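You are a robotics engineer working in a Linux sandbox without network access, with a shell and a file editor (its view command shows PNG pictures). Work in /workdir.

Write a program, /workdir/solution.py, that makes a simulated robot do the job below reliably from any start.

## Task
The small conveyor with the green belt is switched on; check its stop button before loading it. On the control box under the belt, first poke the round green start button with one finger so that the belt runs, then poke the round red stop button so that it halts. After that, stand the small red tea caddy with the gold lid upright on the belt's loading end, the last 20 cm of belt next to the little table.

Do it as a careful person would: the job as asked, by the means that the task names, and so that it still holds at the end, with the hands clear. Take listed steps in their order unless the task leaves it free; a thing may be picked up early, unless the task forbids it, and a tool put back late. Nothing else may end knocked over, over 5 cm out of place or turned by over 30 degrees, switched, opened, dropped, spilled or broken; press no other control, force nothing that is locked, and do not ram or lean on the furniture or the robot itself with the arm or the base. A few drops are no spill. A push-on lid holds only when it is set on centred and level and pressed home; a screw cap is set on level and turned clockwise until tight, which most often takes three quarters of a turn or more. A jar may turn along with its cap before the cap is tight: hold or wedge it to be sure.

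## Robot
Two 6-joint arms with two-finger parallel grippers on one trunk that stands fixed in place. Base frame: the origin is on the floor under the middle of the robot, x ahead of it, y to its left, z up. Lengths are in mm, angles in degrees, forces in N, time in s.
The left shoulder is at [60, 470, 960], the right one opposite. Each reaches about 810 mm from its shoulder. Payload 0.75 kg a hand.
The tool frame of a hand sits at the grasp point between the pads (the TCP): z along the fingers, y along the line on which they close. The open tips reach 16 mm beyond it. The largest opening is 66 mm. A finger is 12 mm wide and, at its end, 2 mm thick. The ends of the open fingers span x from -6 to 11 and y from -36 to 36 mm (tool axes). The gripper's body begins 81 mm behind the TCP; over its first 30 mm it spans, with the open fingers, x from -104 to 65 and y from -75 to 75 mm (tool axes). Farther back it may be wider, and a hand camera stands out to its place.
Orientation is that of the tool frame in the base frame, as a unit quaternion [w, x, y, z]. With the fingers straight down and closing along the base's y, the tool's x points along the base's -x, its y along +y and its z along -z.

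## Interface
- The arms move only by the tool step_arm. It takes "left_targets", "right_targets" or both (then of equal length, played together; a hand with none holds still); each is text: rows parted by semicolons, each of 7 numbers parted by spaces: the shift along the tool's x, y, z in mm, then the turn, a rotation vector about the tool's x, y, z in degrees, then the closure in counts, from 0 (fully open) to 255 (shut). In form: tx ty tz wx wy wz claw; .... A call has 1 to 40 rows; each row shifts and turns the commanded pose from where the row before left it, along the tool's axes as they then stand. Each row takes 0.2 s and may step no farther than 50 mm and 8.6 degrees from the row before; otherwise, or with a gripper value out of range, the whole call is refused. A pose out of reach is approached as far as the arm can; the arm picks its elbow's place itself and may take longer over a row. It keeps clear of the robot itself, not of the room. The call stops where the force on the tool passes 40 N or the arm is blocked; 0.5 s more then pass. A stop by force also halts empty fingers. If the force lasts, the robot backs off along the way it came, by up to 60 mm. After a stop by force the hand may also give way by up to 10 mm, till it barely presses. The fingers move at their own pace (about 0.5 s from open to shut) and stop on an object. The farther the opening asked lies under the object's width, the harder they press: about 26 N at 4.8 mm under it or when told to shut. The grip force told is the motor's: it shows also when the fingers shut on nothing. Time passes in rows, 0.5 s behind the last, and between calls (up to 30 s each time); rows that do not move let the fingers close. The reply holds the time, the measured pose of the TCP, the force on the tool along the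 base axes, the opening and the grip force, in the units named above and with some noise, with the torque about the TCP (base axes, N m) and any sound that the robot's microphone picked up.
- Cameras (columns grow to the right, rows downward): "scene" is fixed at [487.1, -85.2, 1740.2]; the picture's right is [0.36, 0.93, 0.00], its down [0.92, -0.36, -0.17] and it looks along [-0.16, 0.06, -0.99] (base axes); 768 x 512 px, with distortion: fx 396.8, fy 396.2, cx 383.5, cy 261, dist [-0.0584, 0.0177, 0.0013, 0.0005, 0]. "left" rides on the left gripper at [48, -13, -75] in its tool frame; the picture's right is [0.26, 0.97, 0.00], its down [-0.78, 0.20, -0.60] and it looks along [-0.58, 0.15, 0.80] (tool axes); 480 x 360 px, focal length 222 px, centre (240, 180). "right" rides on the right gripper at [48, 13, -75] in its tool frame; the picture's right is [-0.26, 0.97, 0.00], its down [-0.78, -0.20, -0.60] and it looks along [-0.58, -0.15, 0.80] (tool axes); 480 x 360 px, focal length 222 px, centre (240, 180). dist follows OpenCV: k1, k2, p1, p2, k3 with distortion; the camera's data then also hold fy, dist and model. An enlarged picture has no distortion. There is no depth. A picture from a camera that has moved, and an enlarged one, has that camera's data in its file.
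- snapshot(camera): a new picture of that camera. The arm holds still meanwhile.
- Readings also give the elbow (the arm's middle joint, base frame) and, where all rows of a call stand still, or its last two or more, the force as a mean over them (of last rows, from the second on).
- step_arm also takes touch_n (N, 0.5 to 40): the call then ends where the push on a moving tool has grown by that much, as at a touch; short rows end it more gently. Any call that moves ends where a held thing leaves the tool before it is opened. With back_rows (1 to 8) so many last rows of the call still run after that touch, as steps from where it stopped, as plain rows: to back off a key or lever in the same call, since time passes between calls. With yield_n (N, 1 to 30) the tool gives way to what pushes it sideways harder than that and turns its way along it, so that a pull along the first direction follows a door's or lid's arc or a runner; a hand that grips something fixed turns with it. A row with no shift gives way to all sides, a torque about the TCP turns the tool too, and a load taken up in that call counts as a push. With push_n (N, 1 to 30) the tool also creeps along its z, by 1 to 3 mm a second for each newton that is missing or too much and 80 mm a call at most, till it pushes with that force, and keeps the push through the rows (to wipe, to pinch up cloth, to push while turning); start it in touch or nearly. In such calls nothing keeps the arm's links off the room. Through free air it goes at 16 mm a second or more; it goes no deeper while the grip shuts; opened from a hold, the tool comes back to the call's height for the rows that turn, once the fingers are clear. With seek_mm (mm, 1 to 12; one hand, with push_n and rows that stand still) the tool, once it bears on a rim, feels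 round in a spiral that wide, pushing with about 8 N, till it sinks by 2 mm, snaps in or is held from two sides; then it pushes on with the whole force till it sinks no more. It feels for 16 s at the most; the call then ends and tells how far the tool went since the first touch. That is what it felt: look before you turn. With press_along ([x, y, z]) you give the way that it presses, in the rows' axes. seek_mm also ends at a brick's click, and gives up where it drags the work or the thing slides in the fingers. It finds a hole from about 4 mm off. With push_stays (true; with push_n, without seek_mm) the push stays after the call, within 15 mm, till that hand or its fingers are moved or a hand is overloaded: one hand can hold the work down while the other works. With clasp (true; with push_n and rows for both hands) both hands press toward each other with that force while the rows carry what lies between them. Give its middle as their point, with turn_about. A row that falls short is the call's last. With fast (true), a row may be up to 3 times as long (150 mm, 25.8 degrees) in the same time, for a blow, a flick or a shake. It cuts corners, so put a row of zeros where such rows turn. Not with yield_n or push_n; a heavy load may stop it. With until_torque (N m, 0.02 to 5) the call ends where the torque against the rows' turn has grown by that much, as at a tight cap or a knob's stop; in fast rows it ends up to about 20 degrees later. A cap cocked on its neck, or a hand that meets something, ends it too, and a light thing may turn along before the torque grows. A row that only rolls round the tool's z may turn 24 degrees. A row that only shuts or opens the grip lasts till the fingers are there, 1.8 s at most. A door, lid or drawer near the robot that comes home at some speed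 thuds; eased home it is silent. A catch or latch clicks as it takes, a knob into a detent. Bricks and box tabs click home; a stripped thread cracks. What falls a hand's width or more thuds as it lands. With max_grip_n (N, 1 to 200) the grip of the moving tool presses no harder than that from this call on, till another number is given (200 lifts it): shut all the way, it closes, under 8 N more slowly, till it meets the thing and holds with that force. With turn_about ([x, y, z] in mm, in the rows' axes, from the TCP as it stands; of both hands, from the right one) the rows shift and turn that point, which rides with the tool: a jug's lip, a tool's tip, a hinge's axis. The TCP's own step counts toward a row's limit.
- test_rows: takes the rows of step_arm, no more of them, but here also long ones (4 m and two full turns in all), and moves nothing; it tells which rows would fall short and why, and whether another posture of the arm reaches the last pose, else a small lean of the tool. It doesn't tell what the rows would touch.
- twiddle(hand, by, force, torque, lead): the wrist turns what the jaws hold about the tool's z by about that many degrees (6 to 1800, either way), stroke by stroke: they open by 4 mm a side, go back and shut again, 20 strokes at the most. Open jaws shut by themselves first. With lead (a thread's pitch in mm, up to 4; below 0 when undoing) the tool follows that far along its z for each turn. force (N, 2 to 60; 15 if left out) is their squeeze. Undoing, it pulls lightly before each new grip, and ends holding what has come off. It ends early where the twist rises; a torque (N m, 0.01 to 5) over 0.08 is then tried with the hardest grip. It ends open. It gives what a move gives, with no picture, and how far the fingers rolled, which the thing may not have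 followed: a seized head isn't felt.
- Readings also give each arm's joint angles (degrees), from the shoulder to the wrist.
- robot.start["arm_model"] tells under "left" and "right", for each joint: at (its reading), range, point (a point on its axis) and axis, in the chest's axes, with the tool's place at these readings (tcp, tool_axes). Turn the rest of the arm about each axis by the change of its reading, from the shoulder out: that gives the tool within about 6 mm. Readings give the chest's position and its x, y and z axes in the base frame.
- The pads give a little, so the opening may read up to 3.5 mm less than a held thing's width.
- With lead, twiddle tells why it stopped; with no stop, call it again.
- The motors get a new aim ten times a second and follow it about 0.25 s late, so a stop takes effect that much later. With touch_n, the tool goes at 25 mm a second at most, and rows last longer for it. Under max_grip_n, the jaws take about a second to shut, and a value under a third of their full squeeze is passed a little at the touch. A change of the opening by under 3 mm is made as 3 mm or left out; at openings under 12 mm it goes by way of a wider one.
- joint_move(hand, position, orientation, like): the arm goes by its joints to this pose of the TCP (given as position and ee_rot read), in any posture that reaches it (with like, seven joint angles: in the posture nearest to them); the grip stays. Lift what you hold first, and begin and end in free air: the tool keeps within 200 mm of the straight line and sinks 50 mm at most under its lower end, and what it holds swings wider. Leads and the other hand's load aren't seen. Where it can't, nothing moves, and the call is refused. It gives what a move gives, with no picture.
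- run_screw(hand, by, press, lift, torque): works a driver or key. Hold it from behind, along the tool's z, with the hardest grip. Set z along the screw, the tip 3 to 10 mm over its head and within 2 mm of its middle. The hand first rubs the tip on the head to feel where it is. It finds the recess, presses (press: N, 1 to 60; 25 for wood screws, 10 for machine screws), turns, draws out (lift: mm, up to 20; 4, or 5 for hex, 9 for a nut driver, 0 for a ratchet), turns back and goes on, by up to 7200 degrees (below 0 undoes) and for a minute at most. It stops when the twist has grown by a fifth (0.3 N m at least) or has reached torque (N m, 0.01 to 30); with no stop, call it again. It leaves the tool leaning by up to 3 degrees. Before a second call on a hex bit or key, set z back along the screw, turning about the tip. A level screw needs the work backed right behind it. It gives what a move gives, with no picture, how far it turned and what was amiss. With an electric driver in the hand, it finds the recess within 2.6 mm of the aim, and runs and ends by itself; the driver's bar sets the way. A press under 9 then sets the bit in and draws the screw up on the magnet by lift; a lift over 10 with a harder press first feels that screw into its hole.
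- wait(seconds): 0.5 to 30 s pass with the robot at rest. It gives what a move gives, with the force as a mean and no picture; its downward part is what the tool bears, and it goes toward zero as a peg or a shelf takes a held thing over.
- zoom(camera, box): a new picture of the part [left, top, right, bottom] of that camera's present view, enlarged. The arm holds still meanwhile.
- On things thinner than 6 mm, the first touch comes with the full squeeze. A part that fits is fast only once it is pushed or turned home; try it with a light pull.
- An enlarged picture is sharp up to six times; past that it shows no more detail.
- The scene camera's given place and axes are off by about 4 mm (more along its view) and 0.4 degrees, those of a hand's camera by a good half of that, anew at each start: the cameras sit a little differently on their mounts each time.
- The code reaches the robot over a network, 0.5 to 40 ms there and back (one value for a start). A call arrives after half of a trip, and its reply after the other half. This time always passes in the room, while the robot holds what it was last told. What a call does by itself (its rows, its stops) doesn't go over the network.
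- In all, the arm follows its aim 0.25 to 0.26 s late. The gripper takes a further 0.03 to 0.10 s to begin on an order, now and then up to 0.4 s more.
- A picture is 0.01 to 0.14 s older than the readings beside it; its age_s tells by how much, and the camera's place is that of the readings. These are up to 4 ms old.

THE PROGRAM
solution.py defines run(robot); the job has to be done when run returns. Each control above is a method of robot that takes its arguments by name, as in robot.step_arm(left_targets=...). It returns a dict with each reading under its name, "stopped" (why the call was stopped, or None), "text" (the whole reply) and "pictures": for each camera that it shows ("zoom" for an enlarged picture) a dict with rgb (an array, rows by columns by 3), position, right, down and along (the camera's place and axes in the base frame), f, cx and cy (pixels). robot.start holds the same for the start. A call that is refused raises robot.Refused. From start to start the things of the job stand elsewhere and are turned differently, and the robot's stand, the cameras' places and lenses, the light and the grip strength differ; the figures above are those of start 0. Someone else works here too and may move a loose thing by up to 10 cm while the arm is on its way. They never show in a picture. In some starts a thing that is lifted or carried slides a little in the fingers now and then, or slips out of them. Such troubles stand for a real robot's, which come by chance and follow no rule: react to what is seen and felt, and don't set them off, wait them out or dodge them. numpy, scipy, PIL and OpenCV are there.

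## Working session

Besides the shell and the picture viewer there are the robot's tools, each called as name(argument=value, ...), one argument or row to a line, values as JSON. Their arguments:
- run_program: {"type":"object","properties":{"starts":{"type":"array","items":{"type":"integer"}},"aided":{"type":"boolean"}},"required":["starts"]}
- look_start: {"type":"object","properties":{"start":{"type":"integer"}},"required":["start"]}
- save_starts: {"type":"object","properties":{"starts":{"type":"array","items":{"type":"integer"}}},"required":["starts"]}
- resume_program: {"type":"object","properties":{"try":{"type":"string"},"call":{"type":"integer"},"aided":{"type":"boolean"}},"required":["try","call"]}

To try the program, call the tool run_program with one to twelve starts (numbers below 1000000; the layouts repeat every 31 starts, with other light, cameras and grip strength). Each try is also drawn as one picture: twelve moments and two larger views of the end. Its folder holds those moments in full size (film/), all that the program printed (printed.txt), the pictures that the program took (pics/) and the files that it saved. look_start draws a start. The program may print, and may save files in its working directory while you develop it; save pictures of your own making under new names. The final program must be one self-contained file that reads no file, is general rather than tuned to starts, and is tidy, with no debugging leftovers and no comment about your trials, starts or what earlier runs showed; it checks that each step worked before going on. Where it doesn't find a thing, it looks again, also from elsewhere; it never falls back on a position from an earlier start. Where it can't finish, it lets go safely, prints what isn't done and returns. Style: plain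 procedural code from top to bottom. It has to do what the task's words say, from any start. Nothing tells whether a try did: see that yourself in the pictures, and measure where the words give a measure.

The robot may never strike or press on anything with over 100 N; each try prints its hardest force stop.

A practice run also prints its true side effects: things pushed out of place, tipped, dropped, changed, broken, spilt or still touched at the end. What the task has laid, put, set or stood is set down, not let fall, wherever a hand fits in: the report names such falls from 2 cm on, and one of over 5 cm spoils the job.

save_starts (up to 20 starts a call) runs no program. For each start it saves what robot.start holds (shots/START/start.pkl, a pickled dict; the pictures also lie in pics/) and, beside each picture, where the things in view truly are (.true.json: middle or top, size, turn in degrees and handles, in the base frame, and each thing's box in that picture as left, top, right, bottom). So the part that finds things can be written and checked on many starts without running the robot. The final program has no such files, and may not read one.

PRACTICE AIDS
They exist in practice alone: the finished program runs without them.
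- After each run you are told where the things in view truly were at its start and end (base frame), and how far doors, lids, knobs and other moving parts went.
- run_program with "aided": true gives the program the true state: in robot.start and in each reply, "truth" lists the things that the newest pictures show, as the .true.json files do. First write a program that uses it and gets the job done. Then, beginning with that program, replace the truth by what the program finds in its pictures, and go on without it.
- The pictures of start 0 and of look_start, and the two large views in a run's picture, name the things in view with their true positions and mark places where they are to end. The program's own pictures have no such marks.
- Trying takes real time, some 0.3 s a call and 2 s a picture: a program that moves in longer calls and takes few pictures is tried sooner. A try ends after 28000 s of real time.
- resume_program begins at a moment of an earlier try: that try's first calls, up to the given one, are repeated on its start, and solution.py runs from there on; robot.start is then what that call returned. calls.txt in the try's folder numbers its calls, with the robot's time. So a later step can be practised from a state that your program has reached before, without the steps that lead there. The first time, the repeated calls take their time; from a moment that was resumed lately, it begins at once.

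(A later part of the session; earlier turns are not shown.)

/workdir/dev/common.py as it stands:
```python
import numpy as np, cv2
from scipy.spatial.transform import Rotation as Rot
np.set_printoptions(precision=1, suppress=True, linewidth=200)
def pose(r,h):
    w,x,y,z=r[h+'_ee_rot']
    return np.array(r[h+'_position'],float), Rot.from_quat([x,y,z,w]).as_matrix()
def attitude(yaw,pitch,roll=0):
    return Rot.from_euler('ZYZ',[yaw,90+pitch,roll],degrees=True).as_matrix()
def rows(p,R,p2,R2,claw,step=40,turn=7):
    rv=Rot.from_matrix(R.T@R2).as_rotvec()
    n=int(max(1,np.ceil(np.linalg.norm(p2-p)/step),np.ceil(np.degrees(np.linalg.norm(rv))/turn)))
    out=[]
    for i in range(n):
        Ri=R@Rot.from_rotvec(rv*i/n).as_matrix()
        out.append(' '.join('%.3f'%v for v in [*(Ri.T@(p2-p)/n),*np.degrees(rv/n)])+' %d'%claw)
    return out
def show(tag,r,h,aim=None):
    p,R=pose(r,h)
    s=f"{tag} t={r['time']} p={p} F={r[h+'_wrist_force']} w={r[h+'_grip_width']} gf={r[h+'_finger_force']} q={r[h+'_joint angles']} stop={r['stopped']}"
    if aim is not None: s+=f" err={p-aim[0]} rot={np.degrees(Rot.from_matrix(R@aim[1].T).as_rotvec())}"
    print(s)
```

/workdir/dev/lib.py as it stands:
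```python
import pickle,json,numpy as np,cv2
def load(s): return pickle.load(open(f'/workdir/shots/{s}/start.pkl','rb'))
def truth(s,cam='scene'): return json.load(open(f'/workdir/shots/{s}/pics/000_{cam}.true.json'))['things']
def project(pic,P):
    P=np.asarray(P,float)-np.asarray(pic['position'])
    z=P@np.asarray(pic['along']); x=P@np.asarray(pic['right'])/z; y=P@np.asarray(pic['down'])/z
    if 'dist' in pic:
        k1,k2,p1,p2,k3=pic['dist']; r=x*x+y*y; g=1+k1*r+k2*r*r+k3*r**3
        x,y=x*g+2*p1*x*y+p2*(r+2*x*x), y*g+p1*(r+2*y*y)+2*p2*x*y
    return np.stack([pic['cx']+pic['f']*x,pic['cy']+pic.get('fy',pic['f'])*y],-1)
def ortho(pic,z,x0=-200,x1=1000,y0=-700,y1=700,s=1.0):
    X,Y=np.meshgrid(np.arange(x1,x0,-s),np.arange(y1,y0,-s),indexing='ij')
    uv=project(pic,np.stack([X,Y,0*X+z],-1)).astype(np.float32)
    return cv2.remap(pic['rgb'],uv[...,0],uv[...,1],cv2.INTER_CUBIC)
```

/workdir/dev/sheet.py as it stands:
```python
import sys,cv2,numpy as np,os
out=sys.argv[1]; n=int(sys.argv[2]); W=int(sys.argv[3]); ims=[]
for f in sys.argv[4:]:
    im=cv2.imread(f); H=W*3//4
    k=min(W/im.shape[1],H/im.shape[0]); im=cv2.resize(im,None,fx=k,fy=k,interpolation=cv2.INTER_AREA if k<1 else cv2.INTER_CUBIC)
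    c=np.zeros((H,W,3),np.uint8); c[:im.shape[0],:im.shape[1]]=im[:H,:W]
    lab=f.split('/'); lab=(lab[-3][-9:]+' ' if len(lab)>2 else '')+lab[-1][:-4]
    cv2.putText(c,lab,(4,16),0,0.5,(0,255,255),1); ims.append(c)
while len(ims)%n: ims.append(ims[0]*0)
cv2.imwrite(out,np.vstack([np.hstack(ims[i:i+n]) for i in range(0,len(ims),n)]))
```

View /workdir/dev/s.png

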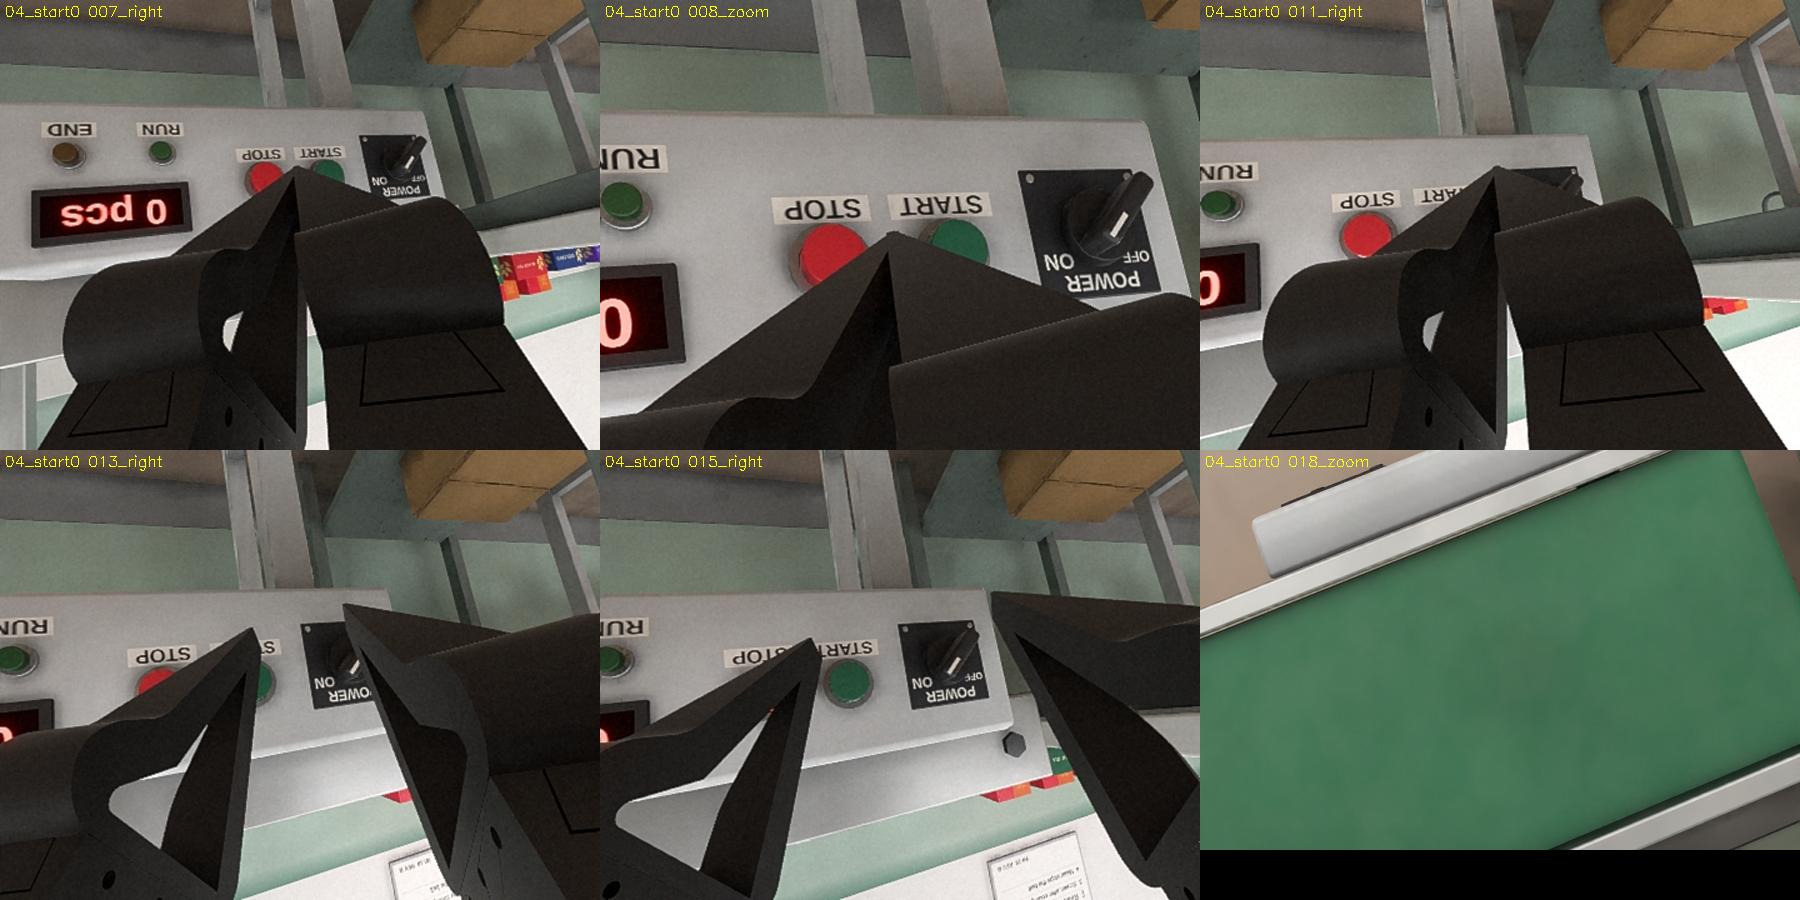

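```bash
cd /workdir; cat > dev/kin.py <<'E'
import sys; sys.path.insert(0,'/workdir/dev')
from lib import *; from common import *
from scipy.optimize import least_squares
M=load(0)['arm_model']
def fk(h,q,full=False):
    m=M[h]; R=np.eye(3); t=np.zeros(3); pts=[]
    for i in range(7):
        a=np.array(m['axis'][i]); p=np.array(m['point'][i]); pts.append(R@p+t+[0,0,960])
        if not a.any(): continue
        Ri=Rot.from_rotvec(a/np.linalg.norm(a)*np.radians(q[i]-m['at'][i])).as_matrix()
        t=t+R@(p-Ri@p); R=R@Ri
    out=(R@np.array(m['tcp'])+t+[0,0,960], R@np.array(m['tool_axes']).T)
    return out+(pts,) if full else out
def ik(h,p,R,q0):
    def f(x):
        pp,RR=fk(h,np.insert(x,2,0)); return np.r_[pp-p,200*Rot.from_matrix(RR@R.T).as_rotvec()]
    s=least_squares(f,np.delete(np.array(q0,float),2)); return np.insert(s.x,2,0), np.linalg.norm(s.fun)
if __name__=='__main__':
    print(fk('right',[59.7, 39.6, 0.0, 128.0, -129.4, 36.6, 165.6]), attitude(20,45))
    for b in ([413,-100],[413,-150],[413,-250],[463,-150],[463,-200]):
      for yaw,pitch in((30,45),(30,35),(20,40),(40,45)):
        R=attitude(yaw,pitch)
        for back,up in((70,30),(0,0)):
            p=np.array([b[0]-back,b[1],708+up])-R@[0,-25,16]
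            q,e=ik('right',p,R,[50,30,0,130,0,-35,0]); pts=fk('right',q,True)[2]
            print(b,yaw,pitch,back,q,round(e,1),'elbow',pts[3],'wrist',pts[5])
E
python3 dev/kin.py
```

```text
(array([ 346.3, -162.5,  719.8]), array([[-0.7, -0.3,  0.7],
       [-0.2,  0.9,  0.2],
       [-0.7, -0. , -0.7]])) [[-0.7 -0.3  0.7]
 [-0.2  0.9  0.2]
 [-0.7 -0.  -0.7]]
[413, -100] 30 45 70 [ 66.3  36.4   0.  120.4  59.8 -28.9 -29. ] 0.0 elbow [ 150.7 -263.2 1166.3] wrist [ 198.4 -154.6  890.7]
[413, -100] 30 45 0 [ 56.6  44.3   0.  110.9  48.7 -24.8 -26.5] 0.0 elbow [ 199.  -259.6 1133. ] wrist [ 268.4 -154.6  860.7]
[413, -100] 30 35 70 [ 68.8  40.5   0.  123.   48.9 -43.  -15.2] 0.0 elbow [ 146.6 -246.2 1149.5] wrist [ 177.4 -166.7  861.9]
[413, -100] 30 35 0 [ 58.3  47.9   0.  113.8  37.5 -39.6 -13.5] 0.0 elbow [ 198.  -246.6 1116.8] wrist [ 247.4 -166.7  831.9]
[413, -100] 20 40 70 [ 70.5  39.9   0.  116.7  72.1 -38.4 -29.7] 0.0 elbow [ 139.3 -245.6 1152.1] wrist [ 179.2 -133.   876.8]
[413, -100] 20 40 0 [ 60.7  47.4   0.  107.9  62.6 -34.2 -29. ] 0.0 elbow [ 187.7 -242.4 1119.4] wrist [ 249.2 -133.   846.8]
[413, -100] 40 45 70 [ 62.7  35.1   0.  124.2  37.3 -26.8 -17.7] 0.0 elbow [ 161.3 -273.4 1171.2] wrist [ 210.1 -178.8  890.7]
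[413, -100] 40 45 0 [ 52.9  43.3   0.  114.   23.6 -23.3 -12.7] 0.0 elbow [ 210.2 -271.3 1137.4] wrist [ 280.1 -178.8  860.7]
[413, -150] 30 45 70 [ 62.5  33.2   0.  130.3  45.6 -32.  -16.7] 0.0 elbow [ 159.  -280.1 1178.4] wrist [ 198.4 -204.6  890.7]
[413, -150] 30 45 0 [ 51.9  41.4   0.  120.3  33.3 -28.6 -14.2] 0.0 elbow [ 210.1 -278.8 1145.5] wrist [ 268.4 -204.6  860.7]
[413, -150] 30 35 70 [ 65.1  38.3   0.  132.8  39.4 -47.9  -6.9] 0.0 elbow [ 157.9 -258.8 1158.3] wrist [ 177.4 -216.7  861.9]
[413, -150] 30 35 0 [ 53.5  45.9   0.  122.9  27.6 -44.8  -6.4] 0.0 elbow [ 212.7 -263.6 1126.2] wrist [ 247.4 -216.7  831.9]
[413, -150] 20 40 70 [ 67.5  36.7   0.  127.1  60.6 -40.3 -18.5] 0.0 elbow [ 147.  -260.3 1164.9] wrist [ 179.2 -183.   876.8]
[413, -150] 20 40 0 [ 56.6  44.4   0.  117.9  49.5 -36.9 -17.6] 0.0 elbow [ 198.9 -259.2 1132.6] wrist [ 249.2 -183.   846.8]
[413, -150] 40 45 70 [ 58.1  32.3   0.  133.6  24.6 -31.8  -8.3] 0.0 elbow [ 171.3 -291.1 1181.6] wrist [ 210.1 -228.8  890.7]
[413, -150] 40 45 0 [ 47.6  40.8   0.  122.7  11.3 -28.6  -4.6] 0.0 elbow [ 222.5 -292.  1148.3] wrist [ 280.1 -228.8  860.7]
[413, -250] 30 45 70 [ 50.1  29.9   0.  147.3  21.1 -42.4  -1.4] 0.0 elbow [ 189.1 -315.7 1190.4] wrist [ 198.4 -304.6  890.7]
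[413, -250] 30 45 0 [ 38.4  38.2   0.  135.4   9.6 -38.6  -1.6] 0.0 elbow [ 242.  -325.5 1158.8] wrist [ 268.4 -304.6  860.7]
[413, -250] 30 35 70 [ 52.6  38.1   0.  149.4  20.9 -61.9   3.2] 0.0 elbow [ 201.  -285.9 1159.4] wrist [ 177.4 -316.7  861.9]
[413, -250] 30 35 0 [ 39.3  44.6   0.  137.5   9.1 -57.    0.4] 0.0 elbow [ 255.9 -309.8 1131.7] wrist [ 247.4 -316.7  831.9]
[413, -250] 20 40 70 [ 57.5  33.6   0.  145.2  38.1 -49.1  -1. ] 0.0 elbow [ 175.9 -288.  1176.8] wrist [ 179.1 -283.   876.8]
[413, -250] 20 40 0 [ 44.7  41.3   0.  134.3  26.4 -46.   -2.6] 0.0 elbow [ 232.7 -299.3 1145.9] wrist [ 249.1 -283.   846.8]
[413, -250] 40 45 70 [ 43.2  29.8   0.  149.2   3.3 -44.   -0.1] 0.0 elbow [ 206.3 -332.4 1190.7] wrist [ 210.1 -328.8  890.7]
[413, -250] 40 45 0 [ 32.7  38.1   0.  136.3  -8.2 -39.4   1.1] 0.0 elbow [ 255.3 -344.8 1159.3] wrist [ 280.1 -328.8  860.7]
[463, -150] 30 45 70 [ 54.6  34.9   0.  124.6  39.7 -27.4 -18.5] 0.0 elbow [ 187.7 -290.1 1171.8] wrist [ 248.4 -204.6  890.7]
[463, -150] 30 45 0 [ 45.8  43.7   0.  112.7  29.4 -23.  -16.2] 0.0 elbow [ 234.6 -290.6 1135.6] wrist [ 318.4 -204.6  860.7]
[463, -150] 30 35 70 [ 56.5  39.3   0.  127.7  32.  -43.6  -8.4] 0.0 elbow [ 190.2 -272.9 1154.2] wrist [ 227.4 -216.7  861.9]
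[463, -150] 30 35 0 [ 46.9  47.4   0.  116.   22.1 -39.2  -7.6] 0.0 elbow [ 238.5 -279.5 1119.3] wrist [ 297.4 -216.7  831.9]
[463, -150] 20 40 70 [ 59.5  38.1   0.  122.2  55.1 -36.4 -21.2] 0.0 elbow [ 177.8 -270.1 1159.3] wrist [ 229.2 -183.   876.8]
[463, -150] 20 40 0 [ 50.2  46.4   0.  111.   46.6 -32.  -21.4] 0.0 elbow [ 225.3 -271.6 1123.8] wrist [ 299.2 -183.   846.8]
[463, -150] 40 45 70 [ 50.3  34.1   0.  127.3  16.3 -26.8  -7.3] 0.0 elbow [ 198.9 -302.6 1175. ] wrist [ 260.1 -228.8  890.7]
[463, -150] 40 45 0 [ 41.8  43.1   0.  114.7   3.2 -22.7  -1.8] 0.0 elbow [ 245.3 -304.5 1138.4] wrist [ 330.1 -228.8  860.7]
[463, -200] 30 45 70 [ 48.8  32.4   0.  133.1  25.8 -31.5  -8.9] 0.0 elbow [ 199.  -311.  1181.2] wrist [ 248.4 -254.6  890.7]
[463, -200] 30 45 0 [ 39.8  41.4   0.  120.5  15.3 -27.2  -6.7] 0.0 elbow [ 246.6 -314.4 1145.8] wrist [ 318.4 -254.6  860.7]
[463, -200] 30 35 70 [ 50.5  37.9   0.  136.   22.3 -49.2  -2.9] 0.0 elbow [ 207.  -291.5 1160.2] wrist [ 227.4 -266.7  861.9]
[463, -200] 30 35 0 [ 40.6  45.8   0.  123.5  12.4 -44.4  -2.9] 0.0 elbow [ 254.8 -303.2 1126.6] wrist [ 297.4 -266.7  831.9]
[463, -200] 20 40 70 [ 54.5  35.7   0.  131.3  42.7 -39.7 -11.6] 0.0 elbow [ 189.7 -288.3 1169. ] wrist [ 229.2 -233.   876.8]
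[463, -200] 20 40 0 [ 44.7  44.    0.  119.5  33.5 -35.4 -11.9] 0.0 elbow [ 238.4 -293.2 1134.4] wrist [ 299.2 -233.   846.8]
[463, -200] 40 45 70 [ 43.7  31.9   0.  135.1   4.9 -32.   -1.6] 0.0 elbow [ 211.3 -325.5 1183. ] wrist [ 260.1 -278.8  890.7]
[463, -200] 40 45 0 [ 35.3  41.    0.  121.7  -7.2 -27.8   3. ] 0.0 elbow [ 257.4 -330.3 1147.2] wrist [ 330.1 -278.8  860.7]
```

```bash
cd /workdir; cat dev/common.py > solution.py; cat >> solution.py <<'E'
def quat(R):
    x,y,z,w=Rot.from_matrix(R).as_quat(); return [float(w),float(x),float(y),float(z)]
def project(pic,P):
    P=np.asarray(P,float)-pic['position']; z=P@pic['along']
    return np.array([pic['cx']+pic['f']*(P@pic['right'])/z,pic['cy']+pic['f']*(P@pic['down'])/z])
def run(robot):
    r=robot.start
    T={t['name']:t for t in r['truth']}
    b=np.array(T['date coder start button']['handles'][0]); s=np.array(T['date coder stop button']['handles'][0])
    h='right'
    aim=pose(r,h)
    def extra(r):
        return [l for l in r['text'].split('\n') if not l.startswith(('left_','right_','chest','time'))]
    def go(p,R,claw,step=40,**k):
        nonlocal aim
        r=robot.step_arm(right_targets=';'.join(rows(*aim,np.array(p,float),R,claw,step)),**k)
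        aim=(np.array(p,float),R); show('go',r,h,aim); print('   ',extra(r),[t['now'] for t in r['truth'] if 'button' in t['name']]); return r
    aim=(np.array([400.,-280,920]),attitude(35,25))
    r=robot.joint_move(hand='right',position=list(aim[0]),orientation=quat(aim[1]),like=[30,10,0,145,0,-40,0])
    show('jm',r,h,aim); print(extra(r))
    robot.snapshot(camera='right')
    R=attitude(30,45); tip=np.array([-6,-34,16.])
    r=go(b+[-70,-30,110]-R@tip,R,0)
    robot.snapshot(camera='right')
    r=go(b+[-45,-25,45]-R@tip,R,0)
    p=robot.snapshot(camera='right')['pictures']['right']
    u=project(p,(b+s)/2); print(u)
    robot.zoom(camera='right',box=[int(u[0]-80),int(u[1]-60),int(u[0]+80),int(u[1]+60)])
    for btn in (b,s):
        r=go(btn+[-25,0,25]-R@tip,R,0)
        robot.snapshot(camera='right')
        r=go(btn+[-20,0,0]-R@tip,R,0)
        robot.snapshot(camera='right')
        for d in (-8,-4,0,4,8,12,16):
            r=go(btn+[d,0,0]-R@tip,R,0,step=4)
            if d in(0,8,16): robot.snapshot(camera='right')
        r=go(btn+[-25,0,0]-R@tip,R,0)
        r=go(b+[-45,-45,45]-R@tip,R,0)
        robot.snapshot(camera='right')
        robot.zoom(camera='scene',box=[250,330,450,450])
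        r=robot.wait(seconds=0.5); print(extra(r))
        robot.zoom(camera='scene',box=[250,330,450,450])
        robot.snapshot(camera='right')
E
```

```text
(no output)
```

run_program(
  starts=[0],
  aided=true,
)

```text
start 0: the program ran to its end; ended at 26 s after 49 calls; force stops 0; side effects: none; picture: runs/005_start0/film.png
truly, at the start (base frame, mm): date coder start button middle [418.0, -150.0, 708.0], slid to -0.0 (shut 0.0, open 5.0); date coder stop button middle [418.0, -200.0, 708.0], slid to -0.0 (shut 0.0, open 5.0); small tea caddy middle [381.0, 247.0, 818.0], turned 142.0 degrees; date coder infeed top [620.0, -120.0, 800.0], turned -90.0 degrees; date coder power switch middle [413.0, -80.0, 700.0], turned to 90.0 degrees (shut 0.0, open 90.0); ink cartridge middle [430.0, -660.0, 832.0], turned -90.0 degrees; packed tea box middle [680.0, 210.0, 830.0], turned -177.0 degrees
truly, at the end (base frame, mm): date coder start button middle [418.0, -150.0, 708.0], slid to -0.0 (shut 0.0, open 5.0); date coder stop button middle [418.0, -200.0, 708.0], slid to -0.0 (shut 0.0, open 5.0); small tea caddy middle [381.0, 247.0, 818.0], turned 142.0 degrees; date coder infeed top [620.0, -120.0, 800.0], turned -90.0 degrees; date coder power switch middle [413.0, -80.0, 700.0], turned to 90.0 degrees (shut 0.0, open 90.0); packed tea box middle [680.0, 210.0, 830.0], turned -177.0 degrees
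truly, parts that move: date coder start button slides from 0 (shut) to 5 (open) mm: -0 at the start, -0 to -0 on the way, -0 at the end; date coder stop button slides from 0 (shut) to 5 (open) mm: -0 at the start, -0 to -0 on the way, -0 at the end; date coder power switch turns from 0 (shut) to 90 (open) degrees: 90 at the start, 90 to 90 on the way, 90 at the end
[-5.3, -6.0, 10.0] w=66.0 gf=0.0 q=[51.0, 39.6, 0.0, 131.9, 25.0, -36.1, -5.6] stop=None err=[-5.4 -3.6 -2.3] rot=[-0.7  0.8  0.3]
    ["right joints allow a turn about the tool's z of: [180.0, -170.0]"] [-0.0, -0.0]
go t=18.5 p=[ 369.8 -182.   712.6] F=[-7.4, -5.9, 8.5] w=66.0 gf=0.1 q=[49.1, 40.0, 0.0, 130.3, 23.3, -35.3, -5.6] stop=None err=[-4.7 -3.7 -2.5] rot=[-0.4  0.6 -0. ]
    ["right joints allow a turn about the tool's z of: [180.0, -170.0]"] [-0.0, -0.0]
go t=19.3 p=[ 373.4 -181.7  712.8] F=[-8.2, -6.7, 8.9] w=66.0 gf=0.0 q=[48.6, 40.1, 0.0, 129.8, 23.0, -34.8, -5.8] stop=None err=[-5.1 -3.4 -2.3] rot=[-0.4  0.6 -0. ]
    ["right joints allow a turn about the tool's z of: [180.0, -170.0]"] [-0.0, -0.0]
go t=20.0 p=[ 376.7 -182.2  712.8] F=[-7.5, -6.7, 9.7] w=66.0 gf=0.0 q=[48.1, 40.1, 0.0, 129.5, 22.5, -34.5, -5.8] stop=None err=[-5.8 -3.9 -2.3] rot=[-0.4  0.6 -0. ]
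    ["right joints allow a turn about the tool's z of: [180.0, -170.0]"] [-0.0, -0.0]
go t=20.8 p=[ 380.9 -181.6  712.5] F=[-8.8, -5.6, 8.8] w=66.0 gf=0.2 q=[47.5, 40.4, 0.0, 128.7, 22.1, -34.0, -6.0] stop=None err=[-5.6 -3.3 -2.6] rot=[-0.4  0.6 -0. ]
    ["right joints allow a turn about the tool's z of: [180.0, -170.0]"] [-0.0, -0.0]
go t=21.5 p=[ 384.3 -182.1  712.3] F=[-8.2, -6.3, 9.0] w=66.0 gf=0.1 q=[47.0, 40.5, 0.0, 128.3, 21.6, -33.6, -6.0] stop=None err=[-6.2 -3.8 -2.8] rot=[-0.3  0.6  0.1]
    ["right joints allow a turn about the tool's z of: [180.0, -170.0]"] [-0.0, -0.0]
go t=22.3 p=[ 388.  -182.   712.1] F=[-6.9, -7.2, 8.7] w=66.0 gf=0.1 q=[46.5, 40.6, 0.0, 127.7, 21.2, -33.1, -6.1] stop=None err=[-6.5 -3.7 -3. ] rot=[-0.5  0.7  0. ]
    ["right joints allow a turn about the tool's z of: [180.0, -170.0]"] [-0.0, -0.0]
go t=23.0 p=[ 392.5 -181.8  711.5] F=[-7.7, -6.2, 8.2] w=66.0 gf=0.0 q=[45.9, 40.9, 0.0, 127.0, 20.7, -32.7, -6.2] stop=None err=[-6.  -3.5 -3.6] rot=[-0.5  0.7  0. ]
    ["right joints allow a turn about the tool's z of: [180.0, -170.0]"] [-0.0, -0.0]
go t=24.0 p=[ 354.6 -183.3  706.1] F=[6.1, 5.2, -5.6] w=66.0 gf=0.2 q=[51.3, 40.9, 0.0, 131.7, 25.0, -36.9, -5.1] stop=None err=[-2.9 -5.  -9. ] rot=[-1.   1.   0.2]
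    ["right joints allow a turn about the tool's z of: [180.0, -170.0]"] [-0.0, -0.0]
go t=24.9 p=[ 333.  -178.7  746.3] F=[6.8, 6.5, -14.1] w=66.0 gf=0.1 q=[55.6, 31.6, 0.0, 136.1, 34.2, -32.7, -11.1] stop=None err=[ -4.5  -5.4 -13.8] rot=[-1.3  1.   0.1]
    ["right joints allow a turn about the tool's z of: [180.0, -110.0]"] [-0.0, -0.0]
[]
```

```bash
cd /workdir; grep -v 'joints allow' runs/005_start0/printed.txt | cut -c1-200 | head -16; ls runs/005_start0/pics/*.png | wc -l; python3 dev/sheet.py dev/s.png 4 480 $(ls runs/005_start0/pics/*.png | grep -v 000_ | head -12)
```

```text
jm t=3.1 p=[ 399.9 -280.5  908.7] F=[14.4, 3.8, -7.8] w=66.0 gf=0.0 q=[24.2, 0.6, 0.0, 149.3, -17.8, -33.5, 10.4] stop=None err=[ -0.1  -0.5 -11.3] rot=[-0.9  2.1 -0.2]
[]
go t=4.6 p=[ 311.4 -164.9  822.5] F=[-4.1, -10.2, 5.5] w=66.0 gf=0.1 q=[61.2, 15.2, 0.0, 138.5, 59.1, -25.2, -33.5] stop=None err=[-1.1 -6.6 -2.6] rot=[-0.6  0.2  0. ]
go t=5.6 p=[ 332.  -157.9  756.7] F=[-6.2, -6.7, 9.0] w=66.0 gf=0.0 q=[58.0, 30.4, 0.0, 133.5, 40.3, -30.4, -15.4] stop=None err=[-5.5 -4.6 -3.4] rot=[-0.8  0.9  0. ]
[171.7 136.9]
go t=6.4 p=[ 351.9 -132.9  737.6] F=[-6.3, -9.0, 8.4] w=66.0 gf=0.0 q=[57.4, 36.4, 0.0, 125.9, 40.8, -29.4, -17.0] stop=None err=[-5.6 -4.6 -2.5] rot=[-0.5  0.5  0.3]
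go t=7.2 p=[ 355.6 -132.6  711.3] F=[-6.4, -7.3, 9.9] w=66.0 gf=0.1 q=[56.8, 41.5, 0.0, 123.5, 37.3, -31.1, -13.5] stop=None err=[-6.9 -4.3 -3.8] rot=[-0.8  0.7  0.1]
go t=8.3 p=[ 369.6 -132.   711. ] F=[-7.8, -8.1, 9.6] w=66.0 gf=0.0 q=[54.9, 42.1, 0.0, 121.8, 35.9, -30.3, -13.7] stop=None err=[-4.9 -3.7 -4.1] rot=[-0.5  0.5 -0.1]
go t=9.1 p=[ 373.4 -132.2  711.6] F=[-7.6, -7.8, 8.8] w=66.0 gf=0.1 q=[54.3, 42.2, 0.0, 121.4, 35.5, -29.9, -13.9] stop=None err=[-5.1 -3.9 -3.5] rot=[-0.5  0.5 -0.1]
go t=9.8 p=[ 377.2 -132.4  711.5] F=[-7.5, -7.8, 8.5] w=66.0 gf=0.0 q=[53.8, 42.3, 0.0, 120.9, 35.1, -29.4, -14.0] stop=None err=[-5.3 -4.1 -3.6] rot=[-0.5  0.6 -0. ]
go t=10.6 p=[ 380.9 -132.6  711.1] F=[-8.6, -7.9, 8.9] w=66.0 gf=0.0 q=[53.3, 42.4, 0.0, 120.4, 34.7, -29.1, -14.2] stop=None err=[-5.6 -4.3 -4. ] rot=[-0.6  0.6  0.1]
go t=11.3 p=[ 385.7 -132.4  711.1] F=[-7.6, -8.1, 9.1] w=66.0 gf=0.1 q=[52.6, 42.7, 0.0, 119.8, 34.2, -28.7, -14.3] stop=None err=[-4.8 -4.1 -4. ] rot=[-0.6  0.6  0.1]
go t=12.1 p=[ 389.2 -132.   710.9] F=[-8.0, -7.0, 8.5] w=66.0 gf=0.1 q=[52.1, 42.8, 0.0, 119.2, 33.8, -28.2, -14.5] stop=None err=[-5.3 -3.7 -4.2] rot=[-0.6  0.6  0.1]
go t=12.8 p=[ 392.4 -132.3  711.2] F=[-7.4, -7.3, 7.9] w=66.0 gf=0.0 q=[51.7, 42.9, 0.0, 118.8, 33.8, -27.7, -14.8] stop=None err=[-6.1 -4.  -3.9] rot=[-0.6  0.7 -0. ]
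go t=13.8 p=[ 355.5 -133.8  703. ] F=[6.4, 8.2, -8.2] w=66.0 gf=0.0 q=[56.7, 43.0, 0.0, 122.9, 37.1, -31.4, -13.3] stop=None err=[ -2.   -5.5 -12.1] rot=[-1.3  1.1  0.2]
go t=14.7 p=[ 334.  -176.3  745.2] F=[4.0, 9.0, -11.4] w=66.0 gf=0.0 q=[55.6, 31.8, 0.0, 135.5, 34.5, -32.1, -11.6] stop=None err=[ -3.5  -3.  -14.9] rot=[-1.6  1.3  0.2]
25
```

View /workdir/dev/s.png

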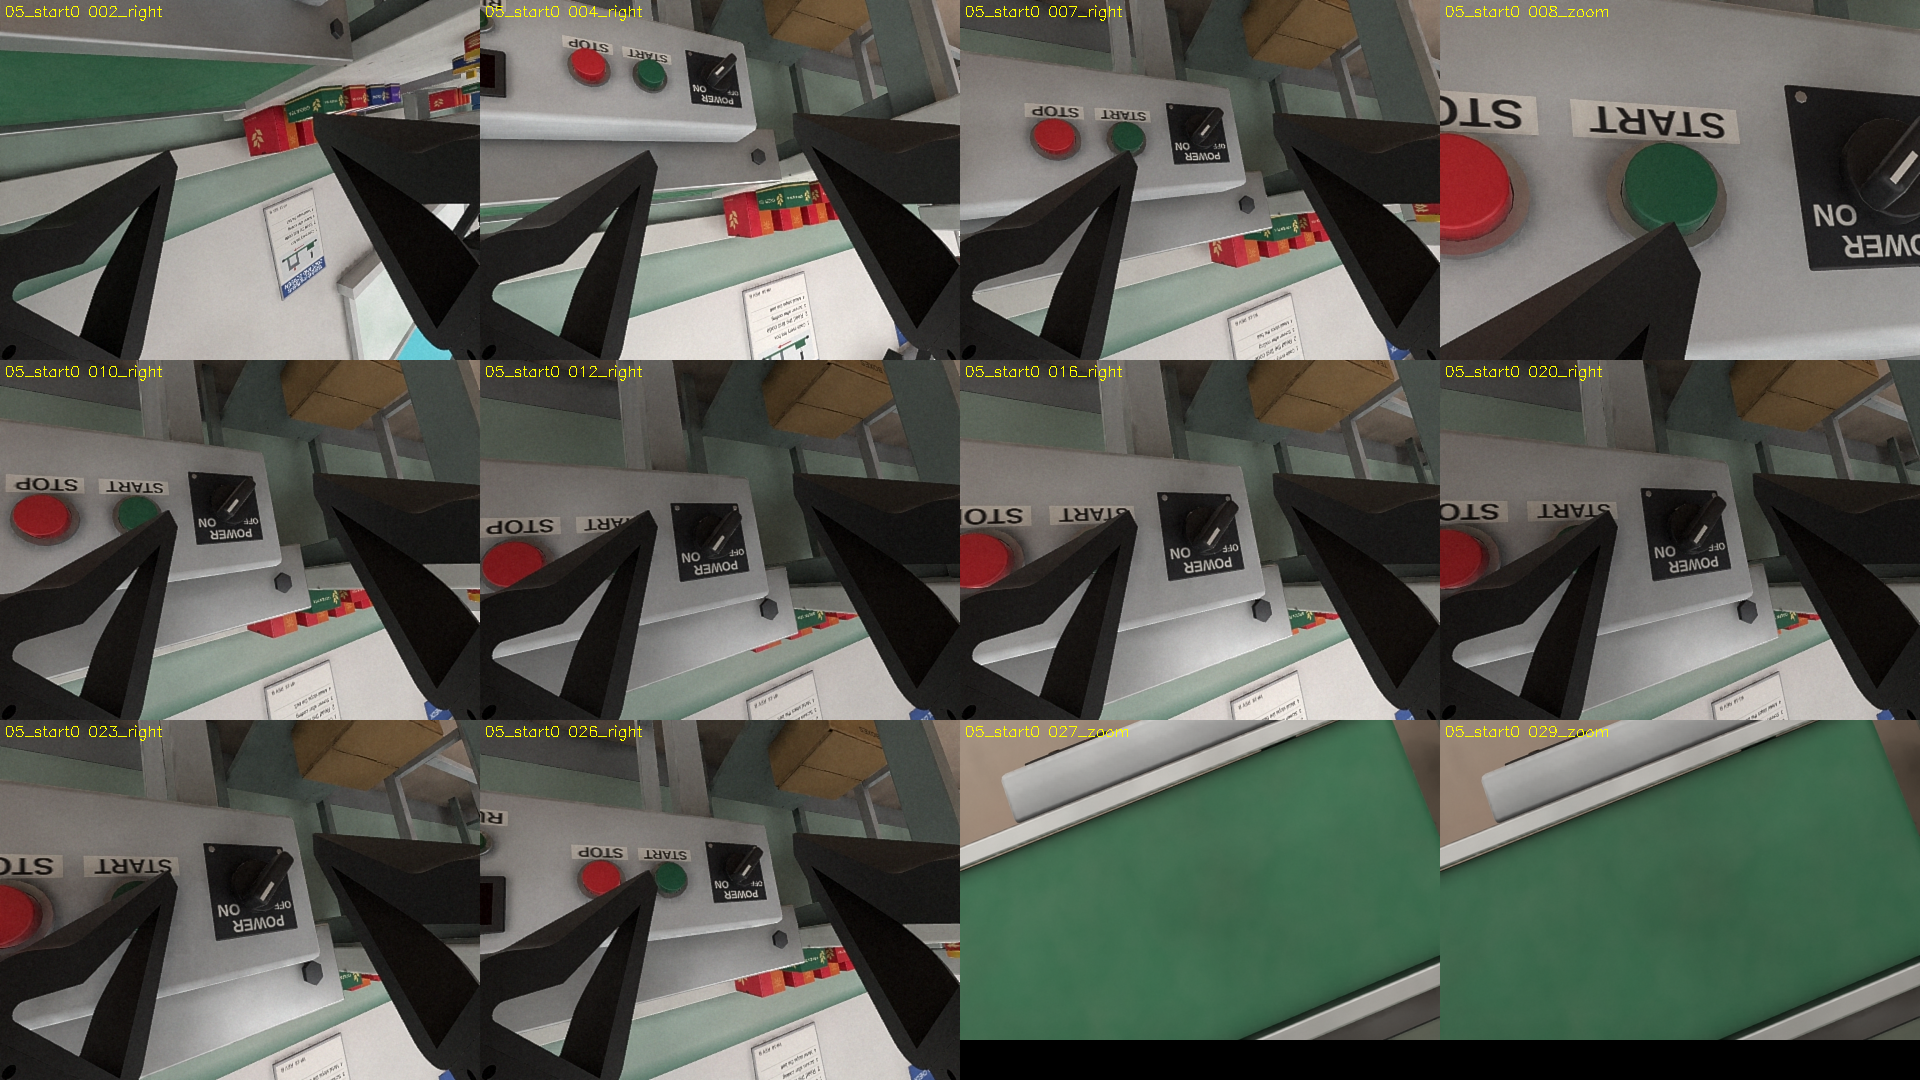

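```bash
cd /workdir; cat >> dev/lib.py <<'E'
def pic(path):
    d=json.load(open(path[:-4]+'.json')); d={k:(np.array(v) if isinstance(v,list) else v) for k,v in d.items()}
    d['rgb']=cv2.imread(path)[...,::-1].copy(); return d
E
cat > dev/ba.py <<'E'
import sys; sys.path.insert(0,'/workdir/dev')
from lib import *; from common import *
from scipy.optimize import least_squares
np.set_printoptions(precision=2)
def blobs(p):
    im=cv2.GaussianBlur(p['rgb'],(0,0),0.8).astype(float)+4; r,g,b=im[...,0],im[...,1],im[...,2]; out={}
    for n,m in(('red',(r>2.0*g)&(r>1.8*b)&(r>60)),('green',(g>1.35*r)&(g>1.1*b)&(g>35))):
        cs,_=cv2.findContours(m.astype(np.uint8),cv2.RETR_EXTERNAL,cv2.CHAIN_APPROX_NONE)
        for c in cs:
            if len(c)<40: continue
            e=cv2.fitEllipse(c); a=cv2.contourArea(c)/(np.pi*e[1][0]*e[1][1]/4)
            if a>0.95 and e[1][0]/e[1][1]>0.6: out.setdefault(n,[]).append((e,a))
    return out
obs=[]
for f in ['005_start0/pics/004_right','005_start0/pics/007_right','005_start0/pics/008_zoom','005_start0/pics/010_right','005_start0/pics/026_right','004_start0/pics/011_right','004_start0/pics/015_right']:
    p=pic('runs/'+f+'.png'); B=blobs(p)
    for n,P in(('green',[413,-150,708]),('red',[413,-200,708])):
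        u=project(p,P)
        for e,a in B.get(n,[]):
            if np.linalg.norm(u-e[0])<p['f']*.25:
                print(f,n,u,np.array(e[0]),np.array(e[1]),round(a,3),'dist',np.linalg.norm(P-p['position']).round(1)); obs.append((p,np.array(P,float),np.array(e[0]),e))
obs=[o for o in obs[:]]
def res(x,obs):
    out=[]
    for p,P,u,e in obs:
        Q=Rot.from_rotvec(np.radians(x[:3])).as_matrix(); q=dict(p); q['position']=p['position']+x[3:6]
        for k in('right','down','along'): q[k]=Q@p[k]
        out+=list((project(q,P+[2,0,0])-u)*222/p['f'])
    return np.array(out)
o=obs[:8]
s=least_squares(res,np.zeros(6),args=(o,)); print(s.x,s.fun)
for p,P,u,e in o:
    Q=Rot.from_rotvec(np.radians(s.x[:3])).as_matrix(); z=(P+[2,0,0]-p['position']-s.x[3:6])@(Q@p['along'])
    print(np.array(e[1])*z/p['f'])
E
python3 dev/ba.py
```

```text
005_start0/pics/004_right green [197.43  77.42] [170.55  73.08] [24.06 28.64] 0.992 dist 232.3
005_start0/pics/004_right red [139.19  73.92] [108.45  64.28] [28.69 37.13] 0.995 dist 227.6
005_start0/pics/007_right green [204.52 135.88] [167.18 136.54] [27.46 29.79] 0.994 dist 181.3
005_start0/pics/007_right red [135.19 138.13] [ 94.34 136.04] [34.03 40.66] 0.998 dist 177.1
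005_start0/pics/008_zoom green [340.61 180.33] [230.16 186.56] [85.26 92.64] 0.991 dist 181.0
005_start0/pics/010_right green [176.12 151.29] [136.09 151.82] [28.24 37.56] 0.965 dist 151.6
005_start0/pics/010_right red [ 85.82 156.42] [ 41.69 156.19] [42.34 56.33] 0.998 dist 154.8
005_start0/pics/026_right green [230.26 148.14] [190.19 157.15] [28.1  28.55] 0.994 dist 180.7
005_start0/pics/026_right red [164.98 150.71] [120.64 157.14] [32.86 37.31] 0.995 dist 171.2
004_start0/pics/011_right red [168.89 177.83] [133.11 187.6 ] [32.25 37.33] 0.994 dist 157.9
004_start0/pics/015_right green [238.65 169.83] [199.1  184.84] [29.32 30.52] 0.997 dist 159.0
[ -3.6   -8.51   5.1  -24.02  14.2  -19.73] [-1.25  1.1  -0.61 -0.48  0.45  2.04  2.16 -1.09 -0.13  0.65 -1.76  4.07 -0.35 -1.77  1.63 -4.46]
[22.67 26.99]
[24.26 31.4 ]
[22.77 24.71]
[24.94 29.8 ]
[23.54 25.58]
[19.55 26.  ]
[25.2  33.52]
[24.01 24.39]
```

```bash
cd /workdir; cat > dev/core.py <<'E'
import cv2
import numpy as np
from scipy.optimize import least_squares
from scipy.spatial.transform import Rotation
np.set_printoptions(precision=1, suppress=True, linewidth=200)
UP=np.array([0,0,1.])
def pose(r,h):
    w,x,y,z=r[h+'_ee_rot']
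    return np.array(r[h+'_position'],float), Rotation.from_quat([x,y,z,w]).as_matrix()
def attitude(yaw,pitch):
    return Rotation.from_euler('ZY',[yaw,90+pitch],degrees=True).as_matrix()
def quat(R):
    x,y,z,w=Rotation.from_matrix(R).as_quat(); return [float(w),float(x),float(y),float(z)]
def rows(p,R,p2,R2,claw,step=40,turn=7):
    rv=Rotation.from_matrix(R.T@R2).as_rotvec()
    n=int(max(1,np.ceil(np.linalg.norm(p2-p)/step),np.ceil(np.degrees(np.linalg.norm(rv))/turn)))
    out=[]
    for i in range(n):
        Ri=R@Rotation.from_rotvec(rv*i/n).as_matrix()
        out.append(' '.join('%.3f'%v for v in [*(Ri.T@(p2-p)/n),*np.degrees(rv/n)])+' %d'%claw)
    return ';'.join(out)
def project(pic,P):
    P=np.asarray(P,float)-pic['position']; z=P@pic['along']
    return np.stack([pic['cx']+pic['f']*(P@pic['right'])/z,pic['cy']+pic['f']*(P@pic['down'])/z],-1)
def ray(pic,uv):
    uv=np.asarray(uv,float)
    d=pic['along']+((uv[...,0:1]-pic['cx'])*pic['right']+(uv[...,1:2]-pic['cy'])*pic['down'])/pic['f']
    return d/np.linalg.norm(d,axis=-1,keepdims=True)
def colours(rgb):
    r,g,b=np.moveaxis(cv2.GaussianBlur(rgb,(0,0),0.8).astype(np.float32)+4,-1,0)
    return {'red':(r>1.9*g)&(r>1.7*b)&(r>55),'green':(g>1.4*r)&(g>1.1*b)&(g>35),
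            'gold':(g>1.7*b)&(r>0.95*g)&(r<1.55*g)&(g>70)}
def outlines(mask,least=30):
    cs,_=cv2.findContours(mask.astype(np.uint8),cv2.RETR_EXTERNAL,cv2.CHAIN_APPROX_NONE)
    return [c[:,0].astype(float) for c in cs if cv2.contourArea(c)>=least]
ANG=np.linspace(0,2*np.pi,32,endpoint=False); DIRS=np.stack([np.cos(ANG),np.sin(ANG)])
A2=np.linspace(0,2*np.pi,72,endpoint=False)
def rims(top,axis,radius,height):
    a=np.cross(axis,[0,1,0.3]); a/=np.linalg.norm(a); b=np.cross(axis,a)
    ring=top+radius*(np.cos(A2)[:,None]*a+np.sin(A2)[:,None]*b)
    return np.vstack([ring,ring-height*axis])
def fit_cylinder(pic,outline,radius,height,axis,slack=0.15):
    reach=(outline@DIRS).max(0)+0.5
    d=ray(pic,outline); mid=d.mean(0); mid/=np.linalg.norm(mid)
    dist=radius/np.arccos((d@mid).min())
    def misfit(x):
        n=axis+x[3:]; n=n/np.linalg.norm(n)
        e=((project(pic,rims(x[:3],n,radius,height))@DIRS).max(0)-reach)*dist/pic['f']
        return np.r_[e,x[3:]*0.3/slack]
    s=least_squares(misfit,np.r_[pic['position']+mid*dist,0,0,0],loss='soft_l1',f_scale=0.4,x_scale=[1,1,1,.02,.02,.02])
    n=axis+s.x[3:]
    return s.x[:3],n/np.linalg.norm(n),np.sqrt(np.mean(s.fun[:-3]**2))
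E
cat dev/core.py > solution.py; cat >> solution.py <<'E'
def run(robot):
    r=robot.start
    T={t['name']:t for t in r['truth']}
    b=np.array(T['date coder start button']['handles'][0]); s=np.array(T['date coder stop button']['handles'][0])
    cad=np.array([t for t in r['truth'] if t['name']=='small tea caddy'][0]['centre'])
    h='right'
    def extra(r):
        return [l for l in r['text'].split('\n') if not l.startswith(('left_','right_','chest','time','right joints','left joints'))]
    def go(p,R,claw=0,step=40,tries=1,tol=1.5,**k):
        nonlocal r
        for i in range(tries):
            p0,R0=pose(r,h)
            r=robot.step_arm(**{h+'_targets':rows(p0,R0,np.array(p,float),R if R is not None else R0,claw,step)},**k)
            p1,R1=pose(r,h)
            print(f"t={r['time']} p={p1} err={p1-p} F={r[h+'_wrist_force']} w={r[h+'_grip_width']} stop={r['stopped']}",extra(r),[t['now'] for t in r['truth'] if 'button' in t['name']])
            if np.linalg.norm(p1-p)<tol: break
    def zoom_on(P,size):
        p=robot.snapshot(camera=h)['pictures'][h]
        u=project(p,P); w=size*p['f']/((P-p['position'])@p['along'])
        w=min(w,240); x=np.clip(u[0],w,480-w); y=np.clip(u[1],w*.75,360-w*.75)
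        return robot.zoom(camera=h,box=[int(x-w),int(y-w*.75),int(x+w),int(y+w*.75)])['pictures']['zoom']
    def find(p,col,rad,near):
        best=None
        for o in outlines(colours(p['rgb'])[col]):
            c,n,e=fit_cylinder(p,o,rad,7,np.array([-1.,0,0]))
            if e<1 and (best is None or np.linalg.norm(c-near)<np.linalg.norm(best[0]-near)): best=(c,n,e)
        print('   found',col,best and (best[0],np.round(best[1]*100),round(best[2],2))); return best[0]
    r=robot.joint_move(hand='right',position=[400.,-280,920],orientation=quat(attitude(35,25)),like=[30,10,0,145,0,-40,0])
    R=attitude(30,45); tip=np.array([-6,-34,16.])
    go(b+[-70,-40,100]-R@tip,R)
    p=robot.snapshot(camera='right')['pictures']['right']
    g=find(p,'green',11,b); rd=find(p,'red',13,s)
    zoom_on((g+rd)/2,70)
    for col,rad,btn in (('green',11,g),('red',13,rd)):
        for off in ([-35,-25,30],[-15,-20,12]):
            go(btn+off-R@tip,R,tries=2)
            btn=find(zoom_on(btn,45),col,rad,btn)
        go(btn+[-10,0,0]-R@tip,R,tries=3)
        zoom_on(btn,45)
        for d in range(10):
            go(pose(r,h)[0]+[3,0,0],None,step=3)
            if d in (3,7): zoom_on(btn,45)
            if max(t['now'] for t in r['truth'] if 'button' in t['name'])>4.7: break
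        go(pose(r,h)[0]+[3,0,0],None,step=3)
        zoom_on(btn,45)
        go(btn+[-25,0,0]-R@tip,R)
        go(rd+[-60,-70,70]-R@tip,R)
        robot.snapshot(camera='right')
        robot.zoom(camera='scene',box=[250,330,450,450])
        r=robot.wait(seconds=0.5); print(extra(r))
        robot.zoom(camera='scene',box=[250,330,450,450])
    h='left'
    for pitch,back in((80,130),(80,60),(50,110),(50,60)):
        R=attitude(-35,pitch)
        go(cad+[0,0,20]-R[:,2]*back,R)
        zoom_on(cad,80)
E
```

```text
(no output)
```

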